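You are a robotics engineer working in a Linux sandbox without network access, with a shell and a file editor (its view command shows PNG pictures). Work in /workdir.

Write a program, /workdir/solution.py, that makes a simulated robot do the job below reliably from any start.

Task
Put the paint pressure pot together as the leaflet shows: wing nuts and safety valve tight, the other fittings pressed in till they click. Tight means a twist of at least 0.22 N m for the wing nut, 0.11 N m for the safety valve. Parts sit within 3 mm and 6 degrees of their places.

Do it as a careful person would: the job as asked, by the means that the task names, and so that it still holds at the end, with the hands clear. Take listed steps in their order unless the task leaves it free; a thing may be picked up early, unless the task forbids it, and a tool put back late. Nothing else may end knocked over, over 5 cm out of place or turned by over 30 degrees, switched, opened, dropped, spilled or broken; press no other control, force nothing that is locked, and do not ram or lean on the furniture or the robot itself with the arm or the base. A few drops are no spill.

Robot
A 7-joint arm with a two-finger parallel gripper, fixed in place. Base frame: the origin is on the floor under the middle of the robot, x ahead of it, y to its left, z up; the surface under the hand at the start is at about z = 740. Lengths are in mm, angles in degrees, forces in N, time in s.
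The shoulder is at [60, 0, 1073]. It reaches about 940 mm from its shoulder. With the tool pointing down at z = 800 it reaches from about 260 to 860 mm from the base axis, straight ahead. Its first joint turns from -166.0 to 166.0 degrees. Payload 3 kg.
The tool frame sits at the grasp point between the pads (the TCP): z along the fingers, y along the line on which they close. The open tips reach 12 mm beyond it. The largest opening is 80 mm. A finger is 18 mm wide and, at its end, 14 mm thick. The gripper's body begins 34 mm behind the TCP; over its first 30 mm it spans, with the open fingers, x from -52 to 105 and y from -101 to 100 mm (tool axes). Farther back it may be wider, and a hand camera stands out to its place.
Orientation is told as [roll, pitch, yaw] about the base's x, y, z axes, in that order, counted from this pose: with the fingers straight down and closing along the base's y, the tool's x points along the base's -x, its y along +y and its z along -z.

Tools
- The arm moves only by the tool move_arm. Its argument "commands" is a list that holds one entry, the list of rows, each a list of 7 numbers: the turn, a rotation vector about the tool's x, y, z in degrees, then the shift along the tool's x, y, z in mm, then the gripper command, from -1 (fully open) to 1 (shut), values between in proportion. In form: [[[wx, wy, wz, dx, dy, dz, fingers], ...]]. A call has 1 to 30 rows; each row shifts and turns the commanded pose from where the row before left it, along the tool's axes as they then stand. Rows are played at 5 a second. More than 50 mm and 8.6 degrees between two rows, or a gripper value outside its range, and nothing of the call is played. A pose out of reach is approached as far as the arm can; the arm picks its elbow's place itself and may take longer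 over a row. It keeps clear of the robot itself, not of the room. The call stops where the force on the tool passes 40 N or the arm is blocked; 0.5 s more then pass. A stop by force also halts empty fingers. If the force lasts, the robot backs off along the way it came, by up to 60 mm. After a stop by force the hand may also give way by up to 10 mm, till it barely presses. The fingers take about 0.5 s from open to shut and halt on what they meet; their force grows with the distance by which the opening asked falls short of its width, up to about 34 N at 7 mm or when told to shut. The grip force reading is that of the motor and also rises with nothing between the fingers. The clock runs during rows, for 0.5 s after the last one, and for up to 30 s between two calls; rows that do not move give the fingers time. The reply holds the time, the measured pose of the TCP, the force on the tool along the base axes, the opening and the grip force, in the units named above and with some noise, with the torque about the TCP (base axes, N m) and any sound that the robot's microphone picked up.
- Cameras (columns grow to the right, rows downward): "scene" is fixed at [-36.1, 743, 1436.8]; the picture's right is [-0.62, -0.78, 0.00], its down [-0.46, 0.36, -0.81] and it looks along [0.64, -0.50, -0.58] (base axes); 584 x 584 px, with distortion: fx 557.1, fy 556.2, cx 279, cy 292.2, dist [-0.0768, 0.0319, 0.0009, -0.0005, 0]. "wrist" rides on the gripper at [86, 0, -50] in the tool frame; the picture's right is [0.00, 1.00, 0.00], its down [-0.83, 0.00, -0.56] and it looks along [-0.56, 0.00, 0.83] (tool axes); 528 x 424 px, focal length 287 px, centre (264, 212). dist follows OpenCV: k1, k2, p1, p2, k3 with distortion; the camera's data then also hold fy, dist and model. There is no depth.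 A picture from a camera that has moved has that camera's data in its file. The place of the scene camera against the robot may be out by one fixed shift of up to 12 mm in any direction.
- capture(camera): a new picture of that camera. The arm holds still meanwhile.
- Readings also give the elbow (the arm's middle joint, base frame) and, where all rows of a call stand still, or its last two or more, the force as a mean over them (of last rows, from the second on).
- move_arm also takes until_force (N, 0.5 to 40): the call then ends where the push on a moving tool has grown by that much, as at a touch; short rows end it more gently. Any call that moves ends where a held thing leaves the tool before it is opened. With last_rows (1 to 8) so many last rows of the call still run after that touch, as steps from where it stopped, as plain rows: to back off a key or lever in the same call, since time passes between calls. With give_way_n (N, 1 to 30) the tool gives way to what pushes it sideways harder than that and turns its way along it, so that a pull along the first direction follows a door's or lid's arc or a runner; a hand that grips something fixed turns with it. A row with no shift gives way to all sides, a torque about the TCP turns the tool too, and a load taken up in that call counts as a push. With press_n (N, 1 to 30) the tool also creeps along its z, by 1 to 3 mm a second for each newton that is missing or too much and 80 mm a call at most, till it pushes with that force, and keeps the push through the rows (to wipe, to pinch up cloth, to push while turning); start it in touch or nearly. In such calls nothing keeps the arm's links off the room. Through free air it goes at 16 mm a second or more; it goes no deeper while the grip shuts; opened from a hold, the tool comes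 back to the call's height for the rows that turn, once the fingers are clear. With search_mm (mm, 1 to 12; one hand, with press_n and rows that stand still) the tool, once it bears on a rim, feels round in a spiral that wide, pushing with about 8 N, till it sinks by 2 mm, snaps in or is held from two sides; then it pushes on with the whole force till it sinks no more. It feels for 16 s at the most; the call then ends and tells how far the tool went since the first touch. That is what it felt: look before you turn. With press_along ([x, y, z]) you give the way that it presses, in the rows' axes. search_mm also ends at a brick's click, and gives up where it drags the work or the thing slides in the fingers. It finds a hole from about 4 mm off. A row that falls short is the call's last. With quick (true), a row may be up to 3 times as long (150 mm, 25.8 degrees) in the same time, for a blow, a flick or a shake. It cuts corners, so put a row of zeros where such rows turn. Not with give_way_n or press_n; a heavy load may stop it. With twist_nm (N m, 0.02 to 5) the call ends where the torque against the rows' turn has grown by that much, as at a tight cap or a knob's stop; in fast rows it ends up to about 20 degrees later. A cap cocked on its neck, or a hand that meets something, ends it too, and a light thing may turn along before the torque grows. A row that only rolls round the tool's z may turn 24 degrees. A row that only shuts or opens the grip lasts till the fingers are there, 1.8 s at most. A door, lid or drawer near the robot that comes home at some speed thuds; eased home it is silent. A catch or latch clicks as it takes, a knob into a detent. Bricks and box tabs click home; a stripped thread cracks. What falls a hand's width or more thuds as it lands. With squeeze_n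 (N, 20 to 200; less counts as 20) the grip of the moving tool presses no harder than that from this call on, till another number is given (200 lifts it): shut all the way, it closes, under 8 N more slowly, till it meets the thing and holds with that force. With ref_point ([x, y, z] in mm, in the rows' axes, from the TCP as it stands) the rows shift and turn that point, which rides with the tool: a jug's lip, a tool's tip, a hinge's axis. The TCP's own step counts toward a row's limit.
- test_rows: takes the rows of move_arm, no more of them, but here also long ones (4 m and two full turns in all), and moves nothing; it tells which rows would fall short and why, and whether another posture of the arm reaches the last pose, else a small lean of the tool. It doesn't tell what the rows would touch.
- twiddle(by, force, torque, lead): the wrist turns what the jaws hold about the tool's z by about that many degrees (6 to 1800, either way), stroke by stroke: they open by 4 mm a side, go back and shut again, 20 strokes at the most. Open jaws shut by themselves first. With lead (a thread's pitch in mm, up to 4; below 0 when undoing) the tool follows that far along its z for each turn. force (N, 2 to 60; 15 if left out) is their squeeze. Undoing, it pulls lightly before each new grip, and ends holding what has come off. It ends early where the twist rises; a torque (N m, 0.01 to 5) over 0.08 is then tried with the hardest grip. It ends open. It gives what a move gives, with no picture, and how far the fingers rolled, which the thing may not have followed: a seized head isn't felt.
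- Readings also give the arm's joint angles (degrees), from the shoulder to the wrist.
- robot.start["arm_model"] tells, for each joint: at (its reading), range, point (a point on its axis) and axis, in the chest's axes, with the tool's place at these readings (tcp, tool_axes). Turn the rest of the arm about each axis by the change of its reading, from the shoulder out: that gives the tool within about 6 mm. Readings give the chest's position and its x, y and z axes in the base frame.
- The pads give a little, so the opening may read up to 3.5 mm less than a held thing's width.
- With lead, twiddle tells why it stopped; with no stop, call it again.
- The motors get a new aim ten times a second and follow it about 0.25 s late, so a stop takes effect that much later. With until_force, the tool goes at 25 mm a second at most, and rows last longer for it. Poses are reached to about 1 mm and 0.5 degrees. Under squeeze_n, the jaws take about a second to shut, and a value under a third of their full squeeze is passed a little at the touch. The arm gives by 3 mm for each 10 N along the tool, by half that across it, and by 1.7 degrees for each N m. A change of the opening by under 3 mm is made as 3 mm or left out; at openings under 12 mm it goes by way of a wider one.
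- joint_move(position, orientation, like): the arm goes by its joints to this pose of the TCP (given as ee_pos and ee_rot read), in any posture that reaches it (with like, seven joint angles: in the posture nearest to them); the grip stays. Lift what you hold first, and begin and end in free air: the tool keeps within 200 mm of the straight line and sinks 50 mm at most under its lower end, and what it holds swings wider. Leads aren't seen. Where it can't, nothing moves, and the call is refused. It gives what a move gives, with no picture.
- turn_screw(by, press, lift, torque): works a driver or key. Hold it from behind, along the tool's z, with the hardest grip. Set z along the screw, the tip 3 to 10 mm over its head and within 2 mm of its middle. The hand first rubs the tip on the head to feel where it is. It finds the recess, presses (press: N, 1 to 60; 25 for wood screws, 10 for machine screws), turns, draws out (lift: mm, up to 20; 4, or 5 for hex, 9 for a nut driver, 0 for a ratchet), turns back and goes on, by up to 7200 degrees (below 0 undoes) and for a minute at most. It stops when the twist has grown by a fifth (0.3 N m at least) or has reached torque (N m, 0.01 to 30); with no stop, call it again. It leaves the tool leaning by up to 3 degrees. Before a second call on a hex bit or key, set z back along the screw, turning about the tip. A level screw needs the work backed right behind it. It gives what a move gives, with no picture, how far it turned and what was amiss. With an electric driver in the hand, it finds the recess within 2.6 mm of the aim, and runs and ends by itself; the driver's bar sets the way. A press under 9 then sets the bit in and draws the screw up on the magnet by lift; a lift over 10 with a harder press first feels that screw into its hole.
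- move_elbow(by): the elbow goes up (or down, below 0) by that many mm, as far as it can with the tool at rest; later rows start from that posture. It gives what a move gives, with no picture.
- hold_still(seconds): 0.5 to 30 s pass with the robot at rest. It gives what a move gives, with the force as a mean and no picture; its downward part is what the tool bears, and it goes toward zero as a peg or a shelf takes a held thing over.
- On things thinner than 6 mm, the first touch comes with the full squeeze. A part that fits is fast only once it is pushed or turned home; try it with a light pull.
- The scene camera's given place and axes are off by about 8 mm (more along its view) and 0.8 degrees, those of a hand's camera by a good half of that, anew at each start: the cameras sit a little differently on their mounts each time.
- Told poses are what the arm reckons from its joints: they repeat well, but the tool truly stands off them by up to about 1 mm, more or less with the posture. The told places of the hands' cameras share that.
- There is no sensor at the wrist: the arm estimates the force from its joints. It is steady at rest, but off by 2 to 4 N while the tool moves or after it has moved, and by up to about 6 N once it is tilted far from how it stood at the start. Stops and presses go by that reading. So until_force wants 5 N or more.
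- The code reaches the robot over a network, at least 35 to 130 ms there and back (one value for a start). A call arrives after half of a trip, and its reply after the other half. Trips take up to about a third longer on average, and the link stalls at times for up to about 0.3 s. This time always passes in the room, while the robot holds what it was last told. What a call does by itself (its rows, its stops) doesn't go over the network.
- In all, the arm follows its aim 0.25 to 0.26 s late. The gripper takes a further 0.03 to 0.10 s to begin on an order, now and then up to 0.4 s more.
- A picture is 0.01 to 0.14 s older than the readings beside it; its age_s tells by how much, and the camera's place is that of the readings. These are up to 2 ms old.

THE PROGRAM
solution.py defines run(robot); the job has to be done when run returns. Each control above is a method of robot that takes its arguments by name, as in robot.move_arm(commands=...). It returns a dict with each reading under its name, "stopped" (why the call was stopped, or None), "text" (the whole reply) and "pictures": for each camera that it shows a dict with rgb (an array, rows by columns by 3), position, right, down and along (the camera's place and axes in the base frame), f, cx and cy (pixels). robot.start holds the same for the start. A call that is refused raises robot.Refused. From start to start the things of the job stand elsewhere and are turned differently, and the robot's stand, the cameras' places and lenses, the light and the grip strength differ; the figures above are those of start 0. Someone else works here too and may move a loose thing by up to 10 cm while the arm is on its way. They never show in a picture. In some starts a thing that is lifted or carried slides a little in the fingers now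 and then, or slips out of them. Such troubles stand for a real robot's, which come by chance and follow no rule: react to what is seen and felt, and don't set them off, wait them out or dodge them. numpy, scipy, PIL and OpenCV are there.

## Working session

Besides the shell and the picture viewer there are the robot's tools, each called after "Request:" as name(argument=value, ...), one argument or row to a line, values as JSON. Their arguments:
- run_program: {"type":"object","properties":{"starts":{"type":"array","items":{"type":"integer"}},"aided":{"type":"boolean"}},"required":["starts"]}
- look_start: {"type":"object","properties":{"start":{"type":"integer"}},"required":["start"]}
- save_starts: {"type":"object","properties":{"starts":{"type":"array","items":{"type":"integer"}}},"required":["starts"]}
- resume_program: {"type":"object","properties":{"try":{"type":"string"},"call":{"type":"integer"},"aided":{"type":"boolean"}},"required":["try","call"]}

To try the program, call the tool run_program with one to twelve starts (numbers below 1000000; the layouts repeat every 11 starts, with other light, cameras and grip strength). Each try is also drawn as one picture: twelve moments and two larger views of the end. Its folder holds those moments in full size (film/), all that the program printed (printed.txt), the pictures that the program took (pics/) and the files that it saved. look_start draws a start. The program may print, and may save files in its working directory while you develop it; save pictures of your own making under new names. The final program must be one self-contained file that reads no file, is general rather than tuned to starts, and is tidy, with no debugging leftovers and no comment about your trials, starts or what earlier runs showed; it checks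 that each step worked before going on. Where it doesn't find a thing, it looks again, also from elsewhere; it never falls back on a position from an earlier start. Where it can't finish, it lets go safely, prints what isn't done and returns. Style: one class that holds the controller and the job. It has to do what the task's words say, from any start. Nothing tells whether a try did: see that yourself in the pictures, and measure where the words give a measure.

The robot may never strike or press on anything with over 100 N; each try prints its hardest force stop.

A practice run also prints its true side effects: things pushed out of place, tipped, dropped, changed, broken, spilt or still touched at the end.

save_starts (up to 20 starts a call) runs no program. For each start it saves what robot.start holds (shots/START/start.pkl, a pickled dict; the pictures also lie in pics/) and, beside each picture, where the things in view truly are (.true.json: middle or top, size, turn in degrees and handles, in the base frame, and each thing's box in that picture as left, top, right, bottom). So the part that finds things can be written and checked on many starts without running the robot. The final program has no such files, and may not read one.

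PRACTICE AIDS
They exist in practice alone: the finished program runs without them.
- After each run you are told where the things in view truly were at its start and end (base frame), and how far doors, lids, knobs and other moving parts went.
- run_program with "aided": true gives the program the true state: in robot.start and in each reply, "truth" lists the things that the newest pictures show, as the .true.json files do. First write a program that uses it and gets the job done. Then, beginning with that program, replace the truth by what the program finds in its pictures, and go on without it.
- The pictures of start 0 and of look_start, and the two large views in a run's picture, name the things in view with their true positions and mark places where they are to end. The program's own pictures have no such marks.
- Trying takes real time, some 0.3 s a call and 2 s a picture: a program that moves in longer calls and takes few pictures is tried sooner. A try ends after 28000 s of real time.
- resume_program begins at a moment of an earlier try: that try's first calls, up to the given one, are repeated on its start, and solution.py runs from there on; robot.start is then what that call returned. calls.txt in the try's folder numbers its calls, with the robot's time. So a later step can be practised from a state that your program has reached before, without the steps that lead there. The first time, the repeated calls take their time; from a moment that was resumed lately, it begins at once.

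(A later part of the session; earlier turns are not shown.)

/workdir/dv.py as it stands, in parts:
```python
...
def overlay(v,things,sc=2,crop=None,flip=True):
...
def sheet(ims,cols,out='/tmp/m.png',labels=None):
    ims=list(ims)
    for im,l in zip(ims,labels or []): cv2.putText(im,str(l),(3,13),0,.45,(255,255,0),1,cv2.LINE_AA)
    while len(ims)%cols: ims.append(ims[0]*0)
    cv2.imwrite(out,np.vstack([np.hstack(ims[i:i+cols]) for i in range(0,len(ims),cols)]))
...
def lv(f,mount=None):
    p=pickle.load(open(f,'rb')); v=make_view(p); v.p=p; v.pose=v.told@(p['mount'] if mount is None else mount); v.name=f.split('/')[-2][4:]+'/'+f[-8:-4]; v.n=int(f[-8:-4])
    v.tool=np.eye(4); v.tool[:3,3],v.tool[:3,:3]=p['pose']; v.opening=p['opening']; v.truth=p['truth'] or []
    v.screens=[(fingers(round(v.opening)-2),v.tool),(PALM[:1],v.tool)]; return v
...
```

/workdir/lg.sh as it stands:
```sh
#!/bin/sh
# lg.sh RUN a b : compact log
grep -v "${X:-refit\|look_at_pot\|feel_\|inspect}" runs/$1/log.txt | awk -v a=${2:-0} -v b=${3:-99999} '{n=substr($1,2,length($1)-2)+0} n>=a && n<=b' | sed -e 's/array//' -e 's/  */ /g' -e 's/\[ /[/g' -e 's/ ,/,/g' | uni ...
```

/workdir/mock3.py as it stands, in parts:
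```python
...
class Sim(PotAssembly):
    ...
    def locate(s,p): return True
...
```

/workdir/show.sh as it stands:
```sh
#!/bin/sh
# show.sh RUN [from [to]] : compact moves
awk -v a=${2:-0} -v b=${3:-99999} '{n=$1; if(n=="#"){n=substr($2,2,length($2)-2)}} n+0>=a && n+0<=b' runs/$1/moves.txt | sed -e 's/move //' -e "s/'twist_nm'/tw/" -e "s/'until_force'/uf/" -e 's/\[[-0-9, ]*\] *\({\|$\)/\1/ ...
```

Request:
run_program(
  starts=[71,76],
  aided=true,
)

```text
start 71: the program ran to its end; ended at 1412 s after 470 calls; force stops 0; side effects: pp gauge was dropped, not set down; pp tube was dropped, not set down; pp regulator was dropped, not set down; picture: runs/035_start71/film.png
truly, at the start (base frame, mm): pot liner middle [795.0, 401.0, 813.0], turned -52.0 degrees; lid gasket middle [602.0, 453.0, 766.0], turned -45.0 degrees; pot lid middle [273.0, 747.0, 782.0], turned -45.0 degrees; wing nut middle [100.0, 796.0, 760.0], turned -105.0 degrees; wing nut middle [69.0, 714.0, 760.0], turned 62.0 degrees; wing nut middle [113.0, 622.0, 760.0], turned -43.0 degrees; wing nut middle [272.0, 445.0, 760.0], turned -6.0 degrees; pickup tube middle [446.0, 340.0, 837.0], turned -45.0 degrees; air regulator middle [492.0, 294.0, 789.0], turned -45.0 degrees; regulator knob middle [467.0, 238.0, 763.0], turned 122.0 degrees; pressure gauge middle [692.0, 176.0, 761.0], turned -128.0 degrees; safety valve middle [588.0, 199.0, 785.0], turned -45.0 degrees
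truly, at the end (base frame, mm): lid gasket middle [542.0, 482.0, 767.0], turned -58.0 degrees; pot lid middle [433.0, 567.0, 903.0], turned -45.0 degrees; wing nut middle [101.0, 799.0, 760.0], turned -105.0 degrees; wing nut middle [70.0, 717.0, 760.0], turned 62.0 degrees; wing nut middle [115.0, 621.0, 760.0], turned -43.0 degrees; wing nut middle [275.0, 445.0, 760.0], turned -5.0 degrees; pickup tube middle [400.0, 599.0, 854.0], turned 141.0 degrees; air regulator middle [433.0, 567.0, 938.0], turned -162.0 degrees; regulator knob middle [530.0, 388.0, 763.0], turned 132.0 degrees; pressure gauge middle [469.0, 532.0, 916.0], turned -91.0 degrees; safety valve middle [588.0, 199.0, 785.0], turned -45.0 degrees; pressure pot middle [432.0, 567.0, 831.0], turned -45.0 degrees; paint pot board middle [407.0, 542.0, 776.0], turned -45.0 degrees
Trouble: the liner slipped out of the fingers
Trouble: the gasket slipped out of the fingers
Trouble: the gasket doesn't show anywhere
Trouble: the gasket doesn't show anywhere
Trouble: the gasket doesn't show anywhere
[142] GIVE UP gasket
Trouble: the fingers met something beside the lid
Trouble: the lid slipped out of the fingers
Trouble: the fingers met something beside the lid
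Trouble: the tube slipped out of the fingers
Trouble: the fingers met something beside the tube
Trouble: the gauge slipped out of the fingers
Trouble: the regulator slipped out of the fingers
Trouble: the regulator doesn't show anywhere
Trouble: the knob slipped out of the fingers
Trouble: the fingers met something beside the knob
Trouble: the fingers met something beside the knob
Trouble: the fingers met something beside the knob
Trouble: the fingers met something beside the knob
[469] GIVE UP knob
Not done: gasket, nut, nut, nut, nut, valve, knob.

start 76: the program ran to its end; ended at 1402 s after 498 calls; force stops 0; side effects: pp tube on the floor; pp lid was dropped, not set down; pp gauge was dropped, not set down; pp regulator was dropped, not set down; picture: runs/035_start76/film.png
truly, at the start (base frame, mm): pot liner middle [816.0, -305.0, 813.0], turned -109.0 degrees; lid gasket middle [846.0, -105.0, 766.0], turned -90.0 degrees; pot lid middle [821.0, 335.0, 782.0], turned -90.0 degrees; wing nut middle [665.0, 397.0, 760.0], turned 174.0 degrees; wing nut middle [704.0, 457.0, 760.0], turned -3.0 degrees; wing nut middle [635.0, 507.0, 760.0], turned 128.0 degrees; wing nut middle [652.0, 207.0, 760.0], turned 170.0 degrees; pickup tube middle [656.0, -75.0, 837.0], turned -90.0 degrees; air regulator middle [656.0, -140.0, 789.0], turned -90.0 degrees; regulator knob middle [631.0, 61.0, 763.0], turned -24.0 degrees; pressure gauge middle [654.0, -331.0, 773.0], turned -60.0 degrees; safety valve middle [656.0, -275.0, 785.0], turned -90.0 degrees
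truly, at the end (base frame, mm): pot lid middle [806.0, 94.0, 905.0], turned -90.0 degrees; wing nut middle [667.0, 397.0, 760.0], turned 174.0 degrees; wing nut middle [707.0, 457.0, 760.0], turned -3.0 degrees; wing nut middle [636.0, 505.0, 760.0], turned 128.0 degrees; wing nut middle [655.0, 207.0, 760.0], turned 170.0 degrees; pickup tube middle [631.0, 378.0, 9.0], turned -105.0 degrees; air regulator middle [806.0, 94.0, 940.0], turned -96.0 degrees; regulator knob middle [806.0, 94.0, 971.0], turned -15.0 degrees; pressure gauge middle [805.0, 44.0, 918.0], turned -31.0 degrees; safety valve middle [656.0, -275.0, 785.0], turned -90.0 degrees; pressure pot middle [806.0, 95.0, 831.0], turned -90.0 degrees; paint pot board middle [771.0, 95.0, 776.0], turned -90.0 degrees; leaflet middle [1123.0, 255.0, 873.0], turned -93.0 degrees
Trouble: the liner slipped out of the fingers
Trouble: the gasket slipped out of the fingers
Trouble: the gasket doesn't sit right
Trouble: the hand can't get at the gasket
Trouble: the hand can't get at the gasket
[155] GIVE UP gasket
Trouble: the fingers met something beside the lid
Trouble: the lid slipped out of the fingers
Trouble: the lid doesn't sit right
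Trouble: the tube slipped out of the fingers
Trouble: the tube doesn't go in
Trouble: the tube doesn't show anywhere
Trouble: the tube doesn't show anywhere
[345] GIVE UP tube
Trouble: the gauge slipped out of the fingers
Trouble: the regulator slipped out of the fingers
Trouble: the knob slipped out of the fingers
Trouble: the knob slipped out of the fingers
Not done: gasket, nut, nut, nut, nut, valve, tube.
```

```bash
cd /workdir; X='refit\|look_at_pot\|feel_\|inspect\|hunt\|survey\|look_at_hold\|STATE' W=120 ./lg.sh 035_start71 30 200 | awk '/plan_grip/{pg=$0;next} /\] pick|TROUBLE/{if(pg)print pg; pg=""} {print}' | head -48
```

```text
[32] pick liner op 78.0 hold [34.3 0. 116.9] [-0.27, 0.0, -0.96]
[33] DROP liner row 0 of 28 [137.3 -373.5 174.3]
[34] TROUBLE in bring the liner slipped out of the fingers
[50] look_for liner [795. 401.3 752.6] t0.4 y-0.0 ERR [-0.7 -0.3 0.7] (true t0 y-52.0)
[52] locate liner True [795.2 402.2 752.1] t0.1 y-0.0 ERR [-0.7 0.3 0.2] (true t0 y-52.0)
[52] plan_grip liner 32 (([795.2, 402.2, 873.1, 13.8, -8., 0., 31.3]), 54, 'fit', 6)
[60] pick liner op 77.3 hold [32.1 -0. 116.2] [-0.27, -0.0, -0.96]
[66] bring [-0.3 0. 131.9] t0.3 y19.7
[74] lower [0.2 0.1 1.1] t0.2 y19.7 [3.9, -0.3, -0.2]
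[77] sight liner [1.2 0.5 -0.1] t0.1 y19.7 ERR [0.5 0.6 0.1] (true t0 y11.0)
[79] locate gasket True [601.3 454.6 763.6] t0.2 y45.0 ERR [-0.7 1.7 0.1] (true t0 y-45.0)
[79] plan_grip gasket 0 (([671.5, 454.7, 776.6, -0., 0., 0., 53.4]), 31, 'fit', 6)
[87] pick gasket op 10.8 hold [0.2 70.2 12.9] [0.0, -0.0, -1.0]
[88] DROP gasket row 6 of 14 [64. -170.8 197.3]
[89] TROUBLE in bring the gasket slipped out of the fingers
[105] TROUBLE in look_for the gasket doesn't show anywhere
[123] TROUBLE in look_for the gasket doesn't show anywhere
[133] TROUBLE in look_for the gasket doesn't show anywhere
[142] GIVE UP gasket
[144] locate lid True [272.6 747.9 764. ] t0.2 y45.0 ERR [-0.4 0.9 -0.2] (true t0 y-45.0)
[144] plan_grip lid 1 (([272.6, 747.9, 790., 0., -0., 0., -29.1]), 42, 'fit', 6)
[147] TROUBLE in pick the fingers met something beside the lid
[150] locate lid True [272.4 748. 764.4] t0.1 y45.0 ERR [-0.6 1. 0.2] (true t0 y-45.0)
[150] plan_grip lid 1 (([272.4, 748., 790.4, -0., 0., 0., 0.8]), 42, 'fit', 6)
[157] pick lid op 27.4 hold [-0.5 0. 26.2] [0.0, -0.0, -1.0]
[158] DROP lid row 1 of 13 [14.2 240.4 136.7]
[159] TROUBLE in bring the lid slipped out of the fingers
[171] locate lid True [272. 749.5 764.2] t0.1 y45.2 ERR [-0.1 1.5 0. ] (true t0 y-45.0)
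[171] plan_grip lid 1 (([272., 749.5, 790.2, -0., 0., 0., -14. ]), 42, 'fit', 6)
[174] TROUBLE in pick the fingers met something beside the lid
[177] locate lid True [272.1 749.3 764.3] t0.1 y45.2 ERR [0.1 1.3 0.1] (true t0 y-45.0)
[177] plan_grip lid 1 (([272.1, 749.3, 790.3, 0., -0., 0., 1. ]), 42, 'fit', 6)
[182] pick lid op 27.4 hold [-0.4 0. 26.3] [0.0, -0.0, -1.0]
[189] bring [-0.6 0.3 25.6] t0.1 y-0.1
[191] lower [-1.4 0.2 -1.5] t0.6 y-0.5 [1.2, 0.8, -4.9]
[194] sight lid [0.4 -0.3 -2.1] t0.1 y0.3 ERR [-0. 1.4 -0.3] (true t0 y-45.0)
[196] locate tube True [448. 343.9 751.9] t1.3 y44.9 ERR [0.7 2.5 0.3] (true t0 y-45.0)
```

```bash
cd /workdir && X='refit\|look_at_pot\|feel_\|inspect\|hunt\|survey\|STATE' W=120 ./lg.sh 035_start76 80 156 | awk '/plan_grip/{pg=$0;next} /\] pick|TROUBLE/{if(pg)print pg; pg=""} {print}' | head -32
```

```text
[81] sight liner [-1. -1.7 -0. ] t0.1 y79.6 ERR [0.9 -1. 0.1] (true t0 y-27.0)
[83] locate gasket True [846.7 -105.9 764. ] t0.1 y-0.0 ERR [0.7 -0.9 0.5] (true t0 y-90.0)
[83] plan_grip gasket 1 (([828.5, -173.7, 777., -0., -0., 0., -2.3]), 31, 'fit', 6)
[92] pick gasket op 8.9 hold [0.4 70.2 12.3] [-0.0, 0.0, -1.0]
[93] look_at_hold 0.80 [-4.1 69.1 10.7] [-1.6 0.5 0. ] ERR [0.4 -1.1 0.4] (true t1 y-94.0)
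[93] DROP gasket row 5 of 13 [23.3 -199.7 197.5]
[94] TROUBLE in bring the gasket slipped out of the fingers
[110] look_for gasket [851.1 -42.9 764.7] t1.3 y-0.0 ERR [0.1 -1. 0.2] (true t1 y-108.0)
[112] locate gasket True [851.5 -42.6 764.7] t1.4 y-0.0 ERR [0.5 -0.6 0.2] (true t1 y-108.0)
[112] plan_grip gasket 9 (([851.4, -112.8, 777.7, -0., -4., 0., 8.1]), 31, 'fit', 6)
[119] pick gasket op 10.5 hold [1.8 70.2 13.7] [-0.07, -0.0, -1.0]
[120] look_at_hold 0.69 [0.2 69. 9.2] [-2.9 1.8 0. ] ERR [1.7 -1. 1.8] (true t2 y-108.0)
[123] look_at_hold 0.69 [-0.2 69. 9.5] [-2.7 1.7 0. ] ERR [1.8 -0.3 2.1] (true t2 y-79.0)
[126] bring [-0.2 -0.1 6.9] t0.1 y30.0
[127] lower [-0.1 -0.2 3.5] t0.3 y30.0 [1.4, -3.4, 3.0]
[130] sight gasket [0.7 0.1 -0.3] t1.9 y30.0 ERR [3.6 0.4 -1.8] (true t1 y-79.0)
[132] sight gasket [-1.7 -0.9 1.3] t1.3 y29.9 ERR [1.2 -0.8 -0.2] (true t1 y-79.0)
[143] locate gasket True [804.8 93.2 883.6] t1.3 y0.2 ERR [0.8 -0.8 0.1] (true t1 y-79.0)
[146] locate gasket True [805. 93. 883.3] t1.7 y0.2 ERR [1. -1.1 -0.2] (true t1 y-79.0)
[155] GIVE UP gasket
```

```bash
cd /workdir && ./show.sh 035_start71 144 147 | grep -v '^#' | cut -c1-230; grep -n '^14[67] ' runs/035_start71/moves.txt | cut -c 100-300; cat > t24.py <<'E'
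from dv import *
L=[a.split(':') for a in sys.argv[2:]]
ims=[]
for r,n in L:
    f=sorted(glob.glob(f'runs/{r}/v*.pkl'),key=lambda f:abs(int(f[-8:-4])-int(n)))[0]; v=lv(f); ims.append((overlay(v,[],1,flip=False),v.name))
sheet([i for i,_ in ims],int(sys.argv[1]),labels=[n for _,n in ims])
E
python3 t24.py 3 035_start71:92 035_start71:94 035_start71:96 035_start76:130 035_start76:132 035_start76:143
```

```text
144 capture 
145 3  t 477.2 [272.4, 747.7, 829.9] [0.3, -0.1, 45.0] F [1.8, 1.1, -0.1] T [-0.09, 0.27, 0.23] op 42.1 0.0 
146 3  t 478.3 [272.8, 747.6, 808.4] [-0.4, 0.0, 45.0] F [2.6, 0.0, 1.9] T [-0.02, 0.34, 0.1] op 42.1 0.1 
147 8 {uf: 9} t 480.8 [272.6, 748.6, 793.8] [0.1, 0.3, 45.0] F [1.2, -0.3, 2.3] T [0.11, 0.31, 0.07] op 41.9 0.2 {'row 8: the force on the tool changed by as much as was asked; the comm
.1] op 42.1 0.1 [65, 64, 16, 58, -17, 60, 36] 
 T [0.11, 0.31, 0.07] op 41.9 0.2 [65, 66, 16, 56, -17, 60, 36] {'stopped': 'stopped in row 8: the force on the tool changed by as much as was asked; the commanded pos', 'stopped in row 8': 'the force 
```

View /tmp/m.png

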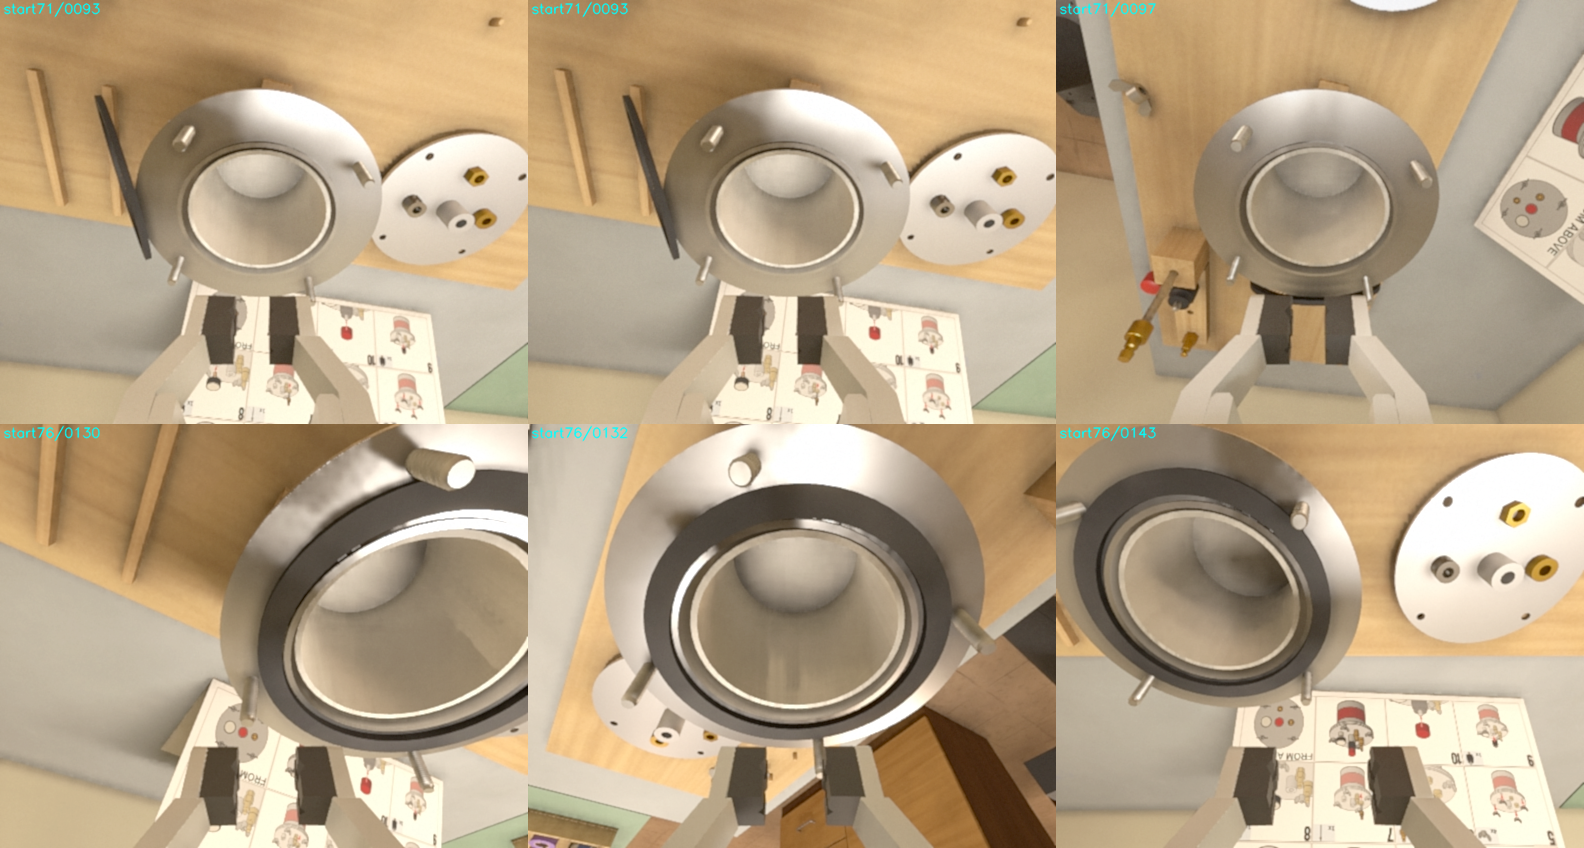

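```bash
cd /workdir && cat > lg2.sh <<'E'
#!/bin/sh
# lg2.sh RUN a b : very compact log
X="${X:-refit\|look_at_pot\|feel_\|inspect\|hunt\|survey\|STATE\|look_at_hold\|slipped}" W=${W:-112} ./lg.sh $1 $2 $3 | awk '/plan_grip/{pg=$0;next} /locate.*True/{lo=$0;next} /\] pick|TROUBLE/{if(lo)print lo; if(pg)print pg; pg="";lo=""} {print}' | sed -e 's/\.[0-9]*\([], ]\)/\1/g' -e 's/(\[/[/'
E
chmod +x lg2.sh; ./lg2.sh 035_start71 205 470 | grep -v 'bring\|lower\|press_home\|sight' | head -44
```

```text
[213] look_for tube [490 403 758] t88 y-94 ERR [0 4 0] (true t87 y-94.0)
[216] locate tube True [489 392 756] t88 y-98 ERR [-0 -0 -2] (true t87 y-94.0)
[216] plan_grip tube 68 ([339, 414, 771, -15, -47, 0, 105]), 39, 'fit', 6)
[220] TROUBLE in pick the fingers met something beside the tube
[233] locate tube True [489 396 762] t90 y-97 ERR [-0 0 1] (true t87 y-94.0)
[233] plan_grip tube 77 ([339, 414, 771, -11, -38, 0, 106]), 39, 'fit', 6)
[238] pick tube op 20 hold [109 0 104] [-0, 0, -0]
[258] locate gauge True [693 177 739] t1 y-0 ERR [0 1 0] (true t0 y-128.0)
[258] plan_grip gauge 1 ([693, 177, 775, -0, 0, 0, -0]), 61, 'fit', 6)
[264] pick gauge op 40 hold [-0 -0 35] [0, 0, -1]
[265] DROP gauge row 3 of 20 [-75 -460 191]
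[274] look_for gauge [587 461 758] t60 y45 ERR [-104 258 8] (true t0 y-127.0)
[276] locate gauge False None 
[291] look_for gauge [703 192 744] t3 y-0 ERR [-0 1 4] (true t0 y-127.0)
[293] locate gauge True [705 192 743] t2 y-0 ERR [-0 1 3] (true t0 y-127.0)
[293] plan_grip gauge 0 ([705, 192, 779, -0, 0, 0, 42]), 61, 'fit', 6)
[298] pick gauge op 40 hold [0 -0 35] [0, 0, -1]
[314] locate regulator True [491 296 757 ] t0 y45 ERR [-0 2 -0] (true t0 y-45.0)
[314] plan_grip regulator 1 ([491, 296, 792, 0, 0, -0, 70]), 56, 'fit', 6)
[323] pick regulator op 35 hold [-0 0 35] [0, -0, -1]
[324] DROP regulator row 6 of 14 [-53 -167 237]
[341] TROUBLE in look_for the regulator doesn't show anywhere
[359] look_for regulator [480 335 768] t87 y144 ERR [-1 0 -2] (true t81 y-34.0)
[362] locate regulator True [514 387 764] t79 y-30 ERR [-1 -0 -1] (true t81 y-34.0)
[362] plan_grip regulator 107 ([503, 369, 768, 0, -0, 0, 190]), 58, 'lay', 3)
[371] pick regulator op 36 hold [20 -4 3] [-0, 0, -0]
[376] put_down
[378] locate regulator True [211 651 765] t89 y-120 ERR [-1 0 -4] (true t90 y-121.0)
[378] plan_grip regulator 68 ([181, 669, 771, -23, -38, 0, 69]), 48, 'fit', 6)
[384] pick regulator op 35 hold [21 0 28] [-0, -0, -0]
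[401] locate knob True [467 239 751] t1 y-0 ERR [0 1 -1] (true t0 y122.0)
[401] plan_grip knob 0 ([467, 239, 769, -0, 0, 0, 29]), 51, 'fit', 6)
[407] pick knob op 30 hold [0 0 18] [0, -0, -1]
[408] DROP knob row 7 of 16 [-55 -193 268]
[426] look_for knob [529 388 752] t1 y0 ERR [-0 0 -0] (true t0 y132.0)
[428] locate knob True [529 388 752] t1 y0 ERR [-0 0 -0] (true t0 y132.0)
[428] plan_grip knob 6 ([529, 388, 770, 0, 0, -0, 35]), 51, 'fit', 3)
[432] TROUBLE in pick the fingers met something beside the knob
[443] locate knob True [529 388 752] t1 y-0 ERR [-1 0 -0] (true t0 y132.0)
[443] plan_grip knob 6 ([529, 388, 770, 0, 0, -0, 35]), 51, 'fit', 3)
[446] TROUBLE in pick the fingers met something beside the knob
[449] locate knob True [529 388 752] t1 y-0 ERR [-0 0 -0] (true t0 y132.0)
[449] plan_grip knob 6 ([529, 388, 770, 0, 0, -0, 35]), 51, 'fit', 3)
[452] TROUBLE in pick the fingers met something beside the knob
```

```bash
cd /workdir && ./lg2.sh 035_start76 165 330 | head -32
```

```text
[165] locate lid True [821 334 764] t0 y-0 ERR [0 -0 -0] (true t0 y-90.0)
[165] plan_grip lid 33 ([821, 334, 790, 4, -15, 0, -8]), 42, 'fit', 6)
[171] pick lid op 27 hold [8 -0 27] [-0, 0, -0]
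[172] DROP lid row 4 of 14 [14 240 217]
[185] locate lid True [824 334 764] t0 y-0 ERR [1 -1 0] (true t0 y-91.0)
[185] plan_grip lid 32 ([824, 334, 790, 11, -11, 0, 20]), 42, 'fit', 6)
[193] pick lid op 27 hold [7 0 25] [-0, -0, -0]
[200] bring [0 -0 25] t0 y-0.1
[201] lower [-0 -0 2] t0 y-0 [-0, -2, -2]
[204] sight lid [-0 -0 1] t1 y0 ERR [1 -0 -0] (true t1 y-90.0)
[206] sight lid [1 -0 1] t1 y-0 ERR [1 -0 -0] (true t1 y-90.0)
[209] locate lid True [806 93 888] t1 y0 ERR [1 -0 -0] (true t1 y-90.0)
[209] plan_grip lid 0 ([806, 93, 914, 0, -0, 0, 53 ]), 42, 'fit', 6)
[215] pick lid op 27 hold [0 0 23] [0, 0, -1]
[224] bring [-0 -0 26] t0 y0.1
[226] lower [0 0 0] t0 y0 [0, -3, -3]
[229] sight lid [-0 -0 -0] t0 y0 ERR [0 -0 -0] (true t0 y-90.0)
[231] locate tube True [657 -74 752] t0 y-0 ERR [1 -0 0] (true t0 y-90.0)
[231] plan_grip tube 0 ([657, -74, 903, -0, -0, 0, 52]), 42, 'fit', 6)
[237] pick tube op 21 hold [-0 -0 150] [0, -0, -1]
[238] DROP tube row 2 of 14 [-75 -168 281 ]
[255] look_for tube [721 -68 758] t87 y-130 ERR [0 -0 0] (true t87 y-128.0)
[257] locate tube True [721 -68 756] t87 y-130 ERR [0 -0 -0] (true t87 y-128.0)
[257] plan_grip tube 112 ([636, 3, 766, -7, -13, 0, -30]), 33, 'lay', 6)
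[263] pick tube op 9 hold [-102 -20 38] [0, 0, -0]
[267] put_down
[269] locate tube True [775 235 753] t87 y-128 ERR [0 -0 -4 ] (true t87 y-126.0)
[269] plan_grip tube 67 ([656, 329, 771, -27, -35, 0, 112]), 34, 'fit', 6)
[275] pick tube op 20 hold [94 -0 120] [-0, 0, -0]
[283] bring [-0 0 137] t0 y59.9
[288] TROUBLE in lower the tube doesn't go in
[294] put_down
```

```bash
cd /workdir && W=165 ./show.sh 035_start76 276 300 | grep -v 'refit\|look_at_pot\|capture\|hunt\|survey' | sed -e 's/ T \[[^]]*\]//' -e "s/'press_along': [^]]*\], //" | head -24; W=150 ./show.sh 035_start71 430 432 | grep -v '^#'; python3 t24.py 3 035_start71:428 035_start76:282 035_start76:297
```

```text
# [276] look_at_hold 0.56 [ 97.3  -0.6 114.7] [-0.  43.7  0. ] ERR [ 0.1 -0.7 -0.2] (true t88 y-126.0)
277 29  t 734.1 [789.5, 169.7, 1087.5] [-20.5, -39.6, -0.6] F [-1.3, -6.0, -3.6] op 20.8 28.2 
278 5  t 735.7 [798.1, 144.4, 1066.4] [-0.2, -43.8, -29.6] F [-3.1, -5.1, -1.5] op 20.8 27.9 
# [279] look_at_hold 0.65 [ 99.2  -0.2 112.9] [-0.2 44.6  0. ] ERR [-1.   0.3 -0.2] (true t0 y105.0)
280 3  t 737.7 [798.1, 144.2, 1058.3] [0.0, -44.4, -29.7] F [-1.7, -4.6, -2.1] op 20.8 28.4 
281 2  t 738.7 [798.1, 144.2, 1058.6] [0.0, -44.4, -29.7] F [-1.7, -4.7, -2.0] op 20.8 28.1 
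282 2  t 739.7 [798.5, 143.0, 1059.2] [-0.4, -44.9, -29.5] F [-2.3, -4.5, -2.9] op 20.8 27.7 
283 2  t 740.7 [798.2, 144.0, 1058.0] [0.0, -44.4, -29.7] F [-2.3, -5.6, -2.0] op 20.8 28.2 
# [283] bring [ -0.    0.7 137.9] t0.2 y59.9
284 8 {uf: 7} t 742.9 [797.8, 144.0, 1042.7] [0.0, -44.4, -29.7] F [-3.0, -5.0, -1.4] op 20.8 27.9 
285 24 {uf: 9} t 748.4 [798.4, 143.5, 925.6] [0.0, -44.4, -29.7] F [-1.9, -3.9, -2.1] op 20.8 28.1 
286 3 {uf: 9} t 750.1 [798.1, 143.7, 924.9] [0.2, -44.7, -29.9] F [-1.6, -4.3, -0.5] op 20.8 27.9 {'row 3: the force on the tool changed by as 
287 3 {'press_n': 5, 'search_mm': 3} t 755.7 [798.2, 143.6, 924.8] [0.2, -44.9, -30.3]
288 3 {'press_n': 5, 'search_mm': 5} t 760.9 [801.0, 144.7, 924.9] [-0.2, -45.0, -29.7]
# [288] TROUBLE in lower the tube doesn't go in
289 9 {uf: 15} t 763.3 [801.3, 144.6, 963.5] [-0.1, -45.0, -29.8] F [-1.6, -4.7, -3.4] op 20.8 27.8 
290 29  t 769.9 [722.7, 287.1, 1083.1] [12.9, -20.3, 90.6] F [2.4, -1.9, -0.5] op 20.8 27.7 
291 13  t 773.1 [701.3, 333.9, 931.6] [0.4, -44.9, 132.3] F [2.5, -1.0, -1.2] op 20.8 28.0 
292 22 {uf: 6} t 778.0 [702.4, 332.6, 905.3] [-0.3, -44.9, 132.8] F [1.1, -0.5, 0.9] op 20.8 28.6 {'row 22: the force on the tool changed by as 
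293 1  t 779.0 [702.3, 332.6, 905.3] [-0.9, -44.8, 133.2] F [1.6, -0.6, 0.6] op 36.7 0.1 
294 3  t 780.3 [721.0, 312.4, 933.4] [-0.9, -44.8, 133.2] F [1.4, 0.0, 0.3] op 36.7 0.0 {'heard': 'thud, thud, thud'}
# [294] put_down
# [294] set_aside
# [294] plan_grip tube 1 (array([696.6, 340. , 906.3,  -0. ,  -0. ,   0. ,  59. ]), 42, 'fit', 6)
430 3  t 1279.9 [530.6, 388.1, 788.5] [0.0, 0.2, 75.3] F [1.0, 0.6, 0.8] T [-0.22, 0.13, 0.13] op 51.1 0.2 
431 2  t 1280.9 [529.1, 388.4, 788.8] [0.0, -0.4, 75.2] F [1.2, -0.1, 0.6] T [-0.08, 0.23, -0.01] op 51.1 0.1 
432 8 {uf: 9} t 1283.0 [529.2, 388.9, 775.9] [-0.1, 0.2, 74.7] F [-1.0, -1.8, 3.2] T [0.16, -0.09, 0.04] op 50.8 0.1 {'row 8: the force on the tool ch
```

View /tmp/m.png

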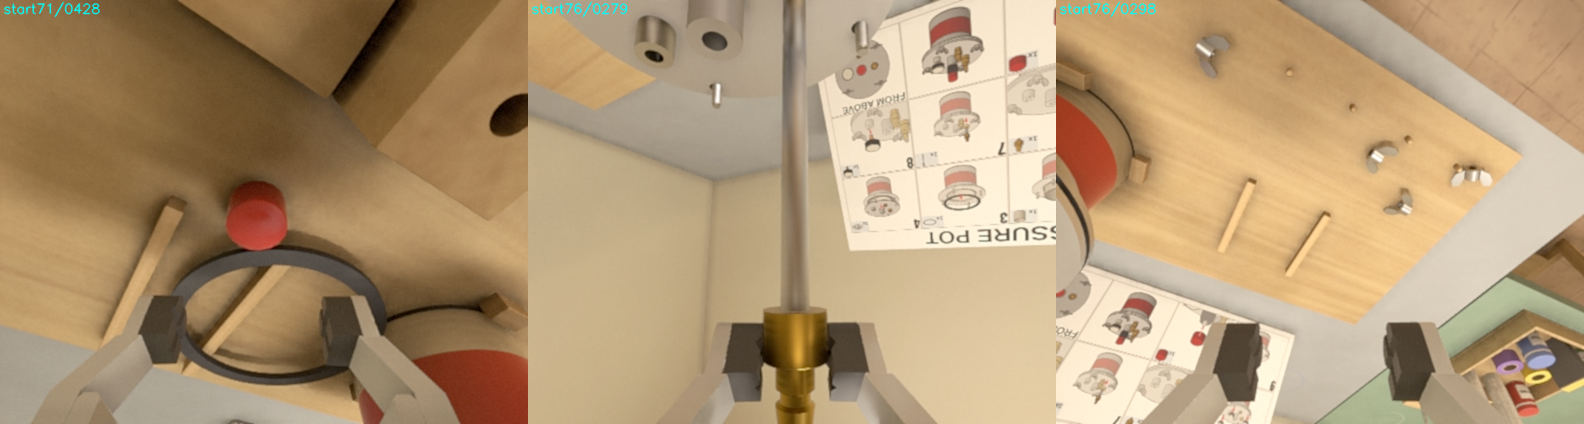

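```bash
cd /workdir && grep '^28[5-8] ' runs/035_start76/moves.txt | cut -c1-520 | sed -e "s/'press_along': [^]]*\], //"; grep -h 'lower\|press_home\|bring\|look_at_hold' runs/035_start71/log.txt | awk '{n=substr($1,2,length($1)-2)+0} n>237 && n<258' | cut -c1-130; grep -h '] lower\|press_home' runs/023_start0/log.txt runs/032_start67/log.txt | tail -16 | cut -c1-70 | sed 's/  */ /g' | paste - -
```

```text
285 move 24 {'until_force': 9} t 748.4 [798.4, 143.5, 925.6] [0.0, -44.4, -29.7] F [-1.9, -3.9, -2.1] T [0.32, -0.09, 0.36] op 20.8 28.1 [22, 36, -10, 97, -62, 27, 96] 
286 move 3 {'until_force': 9} t 750.1 [798.1, 143.7, 924.9] [0.2, -44.7, -29.9] F [-1.6, -4.3, -0.5] T [0.39, -0.04, 0.34] op 20.8 27.9 [22, 37, -11, 97, -62, 27, 97] {'stopped': 'stopped in row 3: the force on the tool changed by as much as was asked; the commanded pos', 'stopped in row 3': 'the force on the tool changed by as much as was asked; the commanded pose now lies on the '}
287 move 3 {'press_n': 5, 'search_mm': 3} t 755.7 [798.2, 143.6, 924.8] [0.2, -44.9, -30.3] F [-0.2, -4.5, -0.3] T [0.29, 0.03, 0.14] op 20.8 28.2 [22, 37, -11, 96, -62, 27, 98] {'stopped': 'stopped in row 3: it sank and bears again, or is held from two sides; the commanded pose i', 'the tool went since the first touch': '[0.0, -0.1, 0.0]', 'stopped in row 3': 'it sank and bears again, or is held from two sides; the commanded pose is now
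288 move 3 {'press_n': 5, 'search_mm': 5} t 760.9 [801.0, 144.7, 924.9] [-0.2, -45.0, -29.7] F [-4.9, -7.7, 1.2] T [0.5, 0.12, 0.4] op 20.8 27.5 [22, 37, -11, 96, -62, 27, 97] {'stopped': 'stopped in row 3: it sank and bears again, or is held from two sides; the commanded pose i', 'the tool went since the first touch': '[2.6, 1.2, 0.1]', 'stopped in row 3': 'it sank and bears again, or is held from two sides; the commanded pose is now the
[239] look_at_hold 0.63 [108.3  -3.4 109.5] [ 1.9 47.3 -0. ] ERR [-1.3  0.7  2.8] (true t85 y-99.0)
[243] look_at_hold 0.69 [102.   -3.6 115.3] [ 1.9 44.6 -0. ] ERR [-1.1  1.   0. ] (true t3 y143.0)
[247] look_at_hold 0.67 [102.8  -3.5 114.6] [ 1.9 45.  -0. ] ERR [-1.8  1.1  0.4] (true t0 y143.0)
[248] bring [ -0.1  -0.2 138.8] t0.1 y49.8
[251] lower [ 0.9 -1.9 -0.2] t0.2 y49.8 [3.5, 2.4, 3.4]
[253] press_home [ 0.1 -2.1 -5.6] t0.1 y50.0 [5.0, 5.4, -3.9]
[45] lower [-0.4 0.1 1.1] t0.4 y80.6 [1.8, 0.0, -1.6]	[61] lower [ 1. -0.1 3. ] t0.3 y-20.4 [0.8, 0.2, -0.3]
[79] lower [-0.5 0.6 0.3] t0.1 y0.3 [1.3, 0.1, -1.9]	[113] lower [-1.9 -0.2 7.4] t0.1 y60.0 [0.8, 0.4, 2.6]
[251] lower [-0.6 0.3 7.7] t0.4 y50.3 [1.1, 0.0, 0.1]	[417] lower [-0.9 0.5 7.2] t0.3 y49.5 [-0.4, 1.3, -1.8]
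[489] lower [-1.6 1.6 7.1] t0.2 y50.6 [1.0, -1.0, 0.6]	[577] lower [-1.7 -0.2 5.1] t0.3 y29.7 [2.8, -0.8, 1.3]
[614] lower [0.3 1.1 1.1] t0.4 y30.0 [0.6, 0.3, 3.3]	[616] press_home [ 0.2 1.4 -0.2] t0.4 y29.9 [-0.2, 1.8, 1.7]
[634] lower [-0.9 0.1 1.3] t0.5 y19.6 [4.4, -1.1, -0.4]	[636] press_home [-0.3 0.6 -0.2] t0.7 y19.8 [4.8, 0.0, 1.5]
[653] lower [-0.6 0.6 1.1] t0.4 y0.1 [0.7, -0.3, 1.3]	[655] press_home [-0.7 0.9 -0.1] t0.3 y0.2 [0.8, -1.2, 0.7]
[674] lower [-1.3 0.1 2.3] t0.6 y-30.0 [0.1, -0.5, 3.6]	[676] press_home [-1.6 -0.8 0.2] t0.9 y-30.2 [-1.5, -1.0, 1.0]
```

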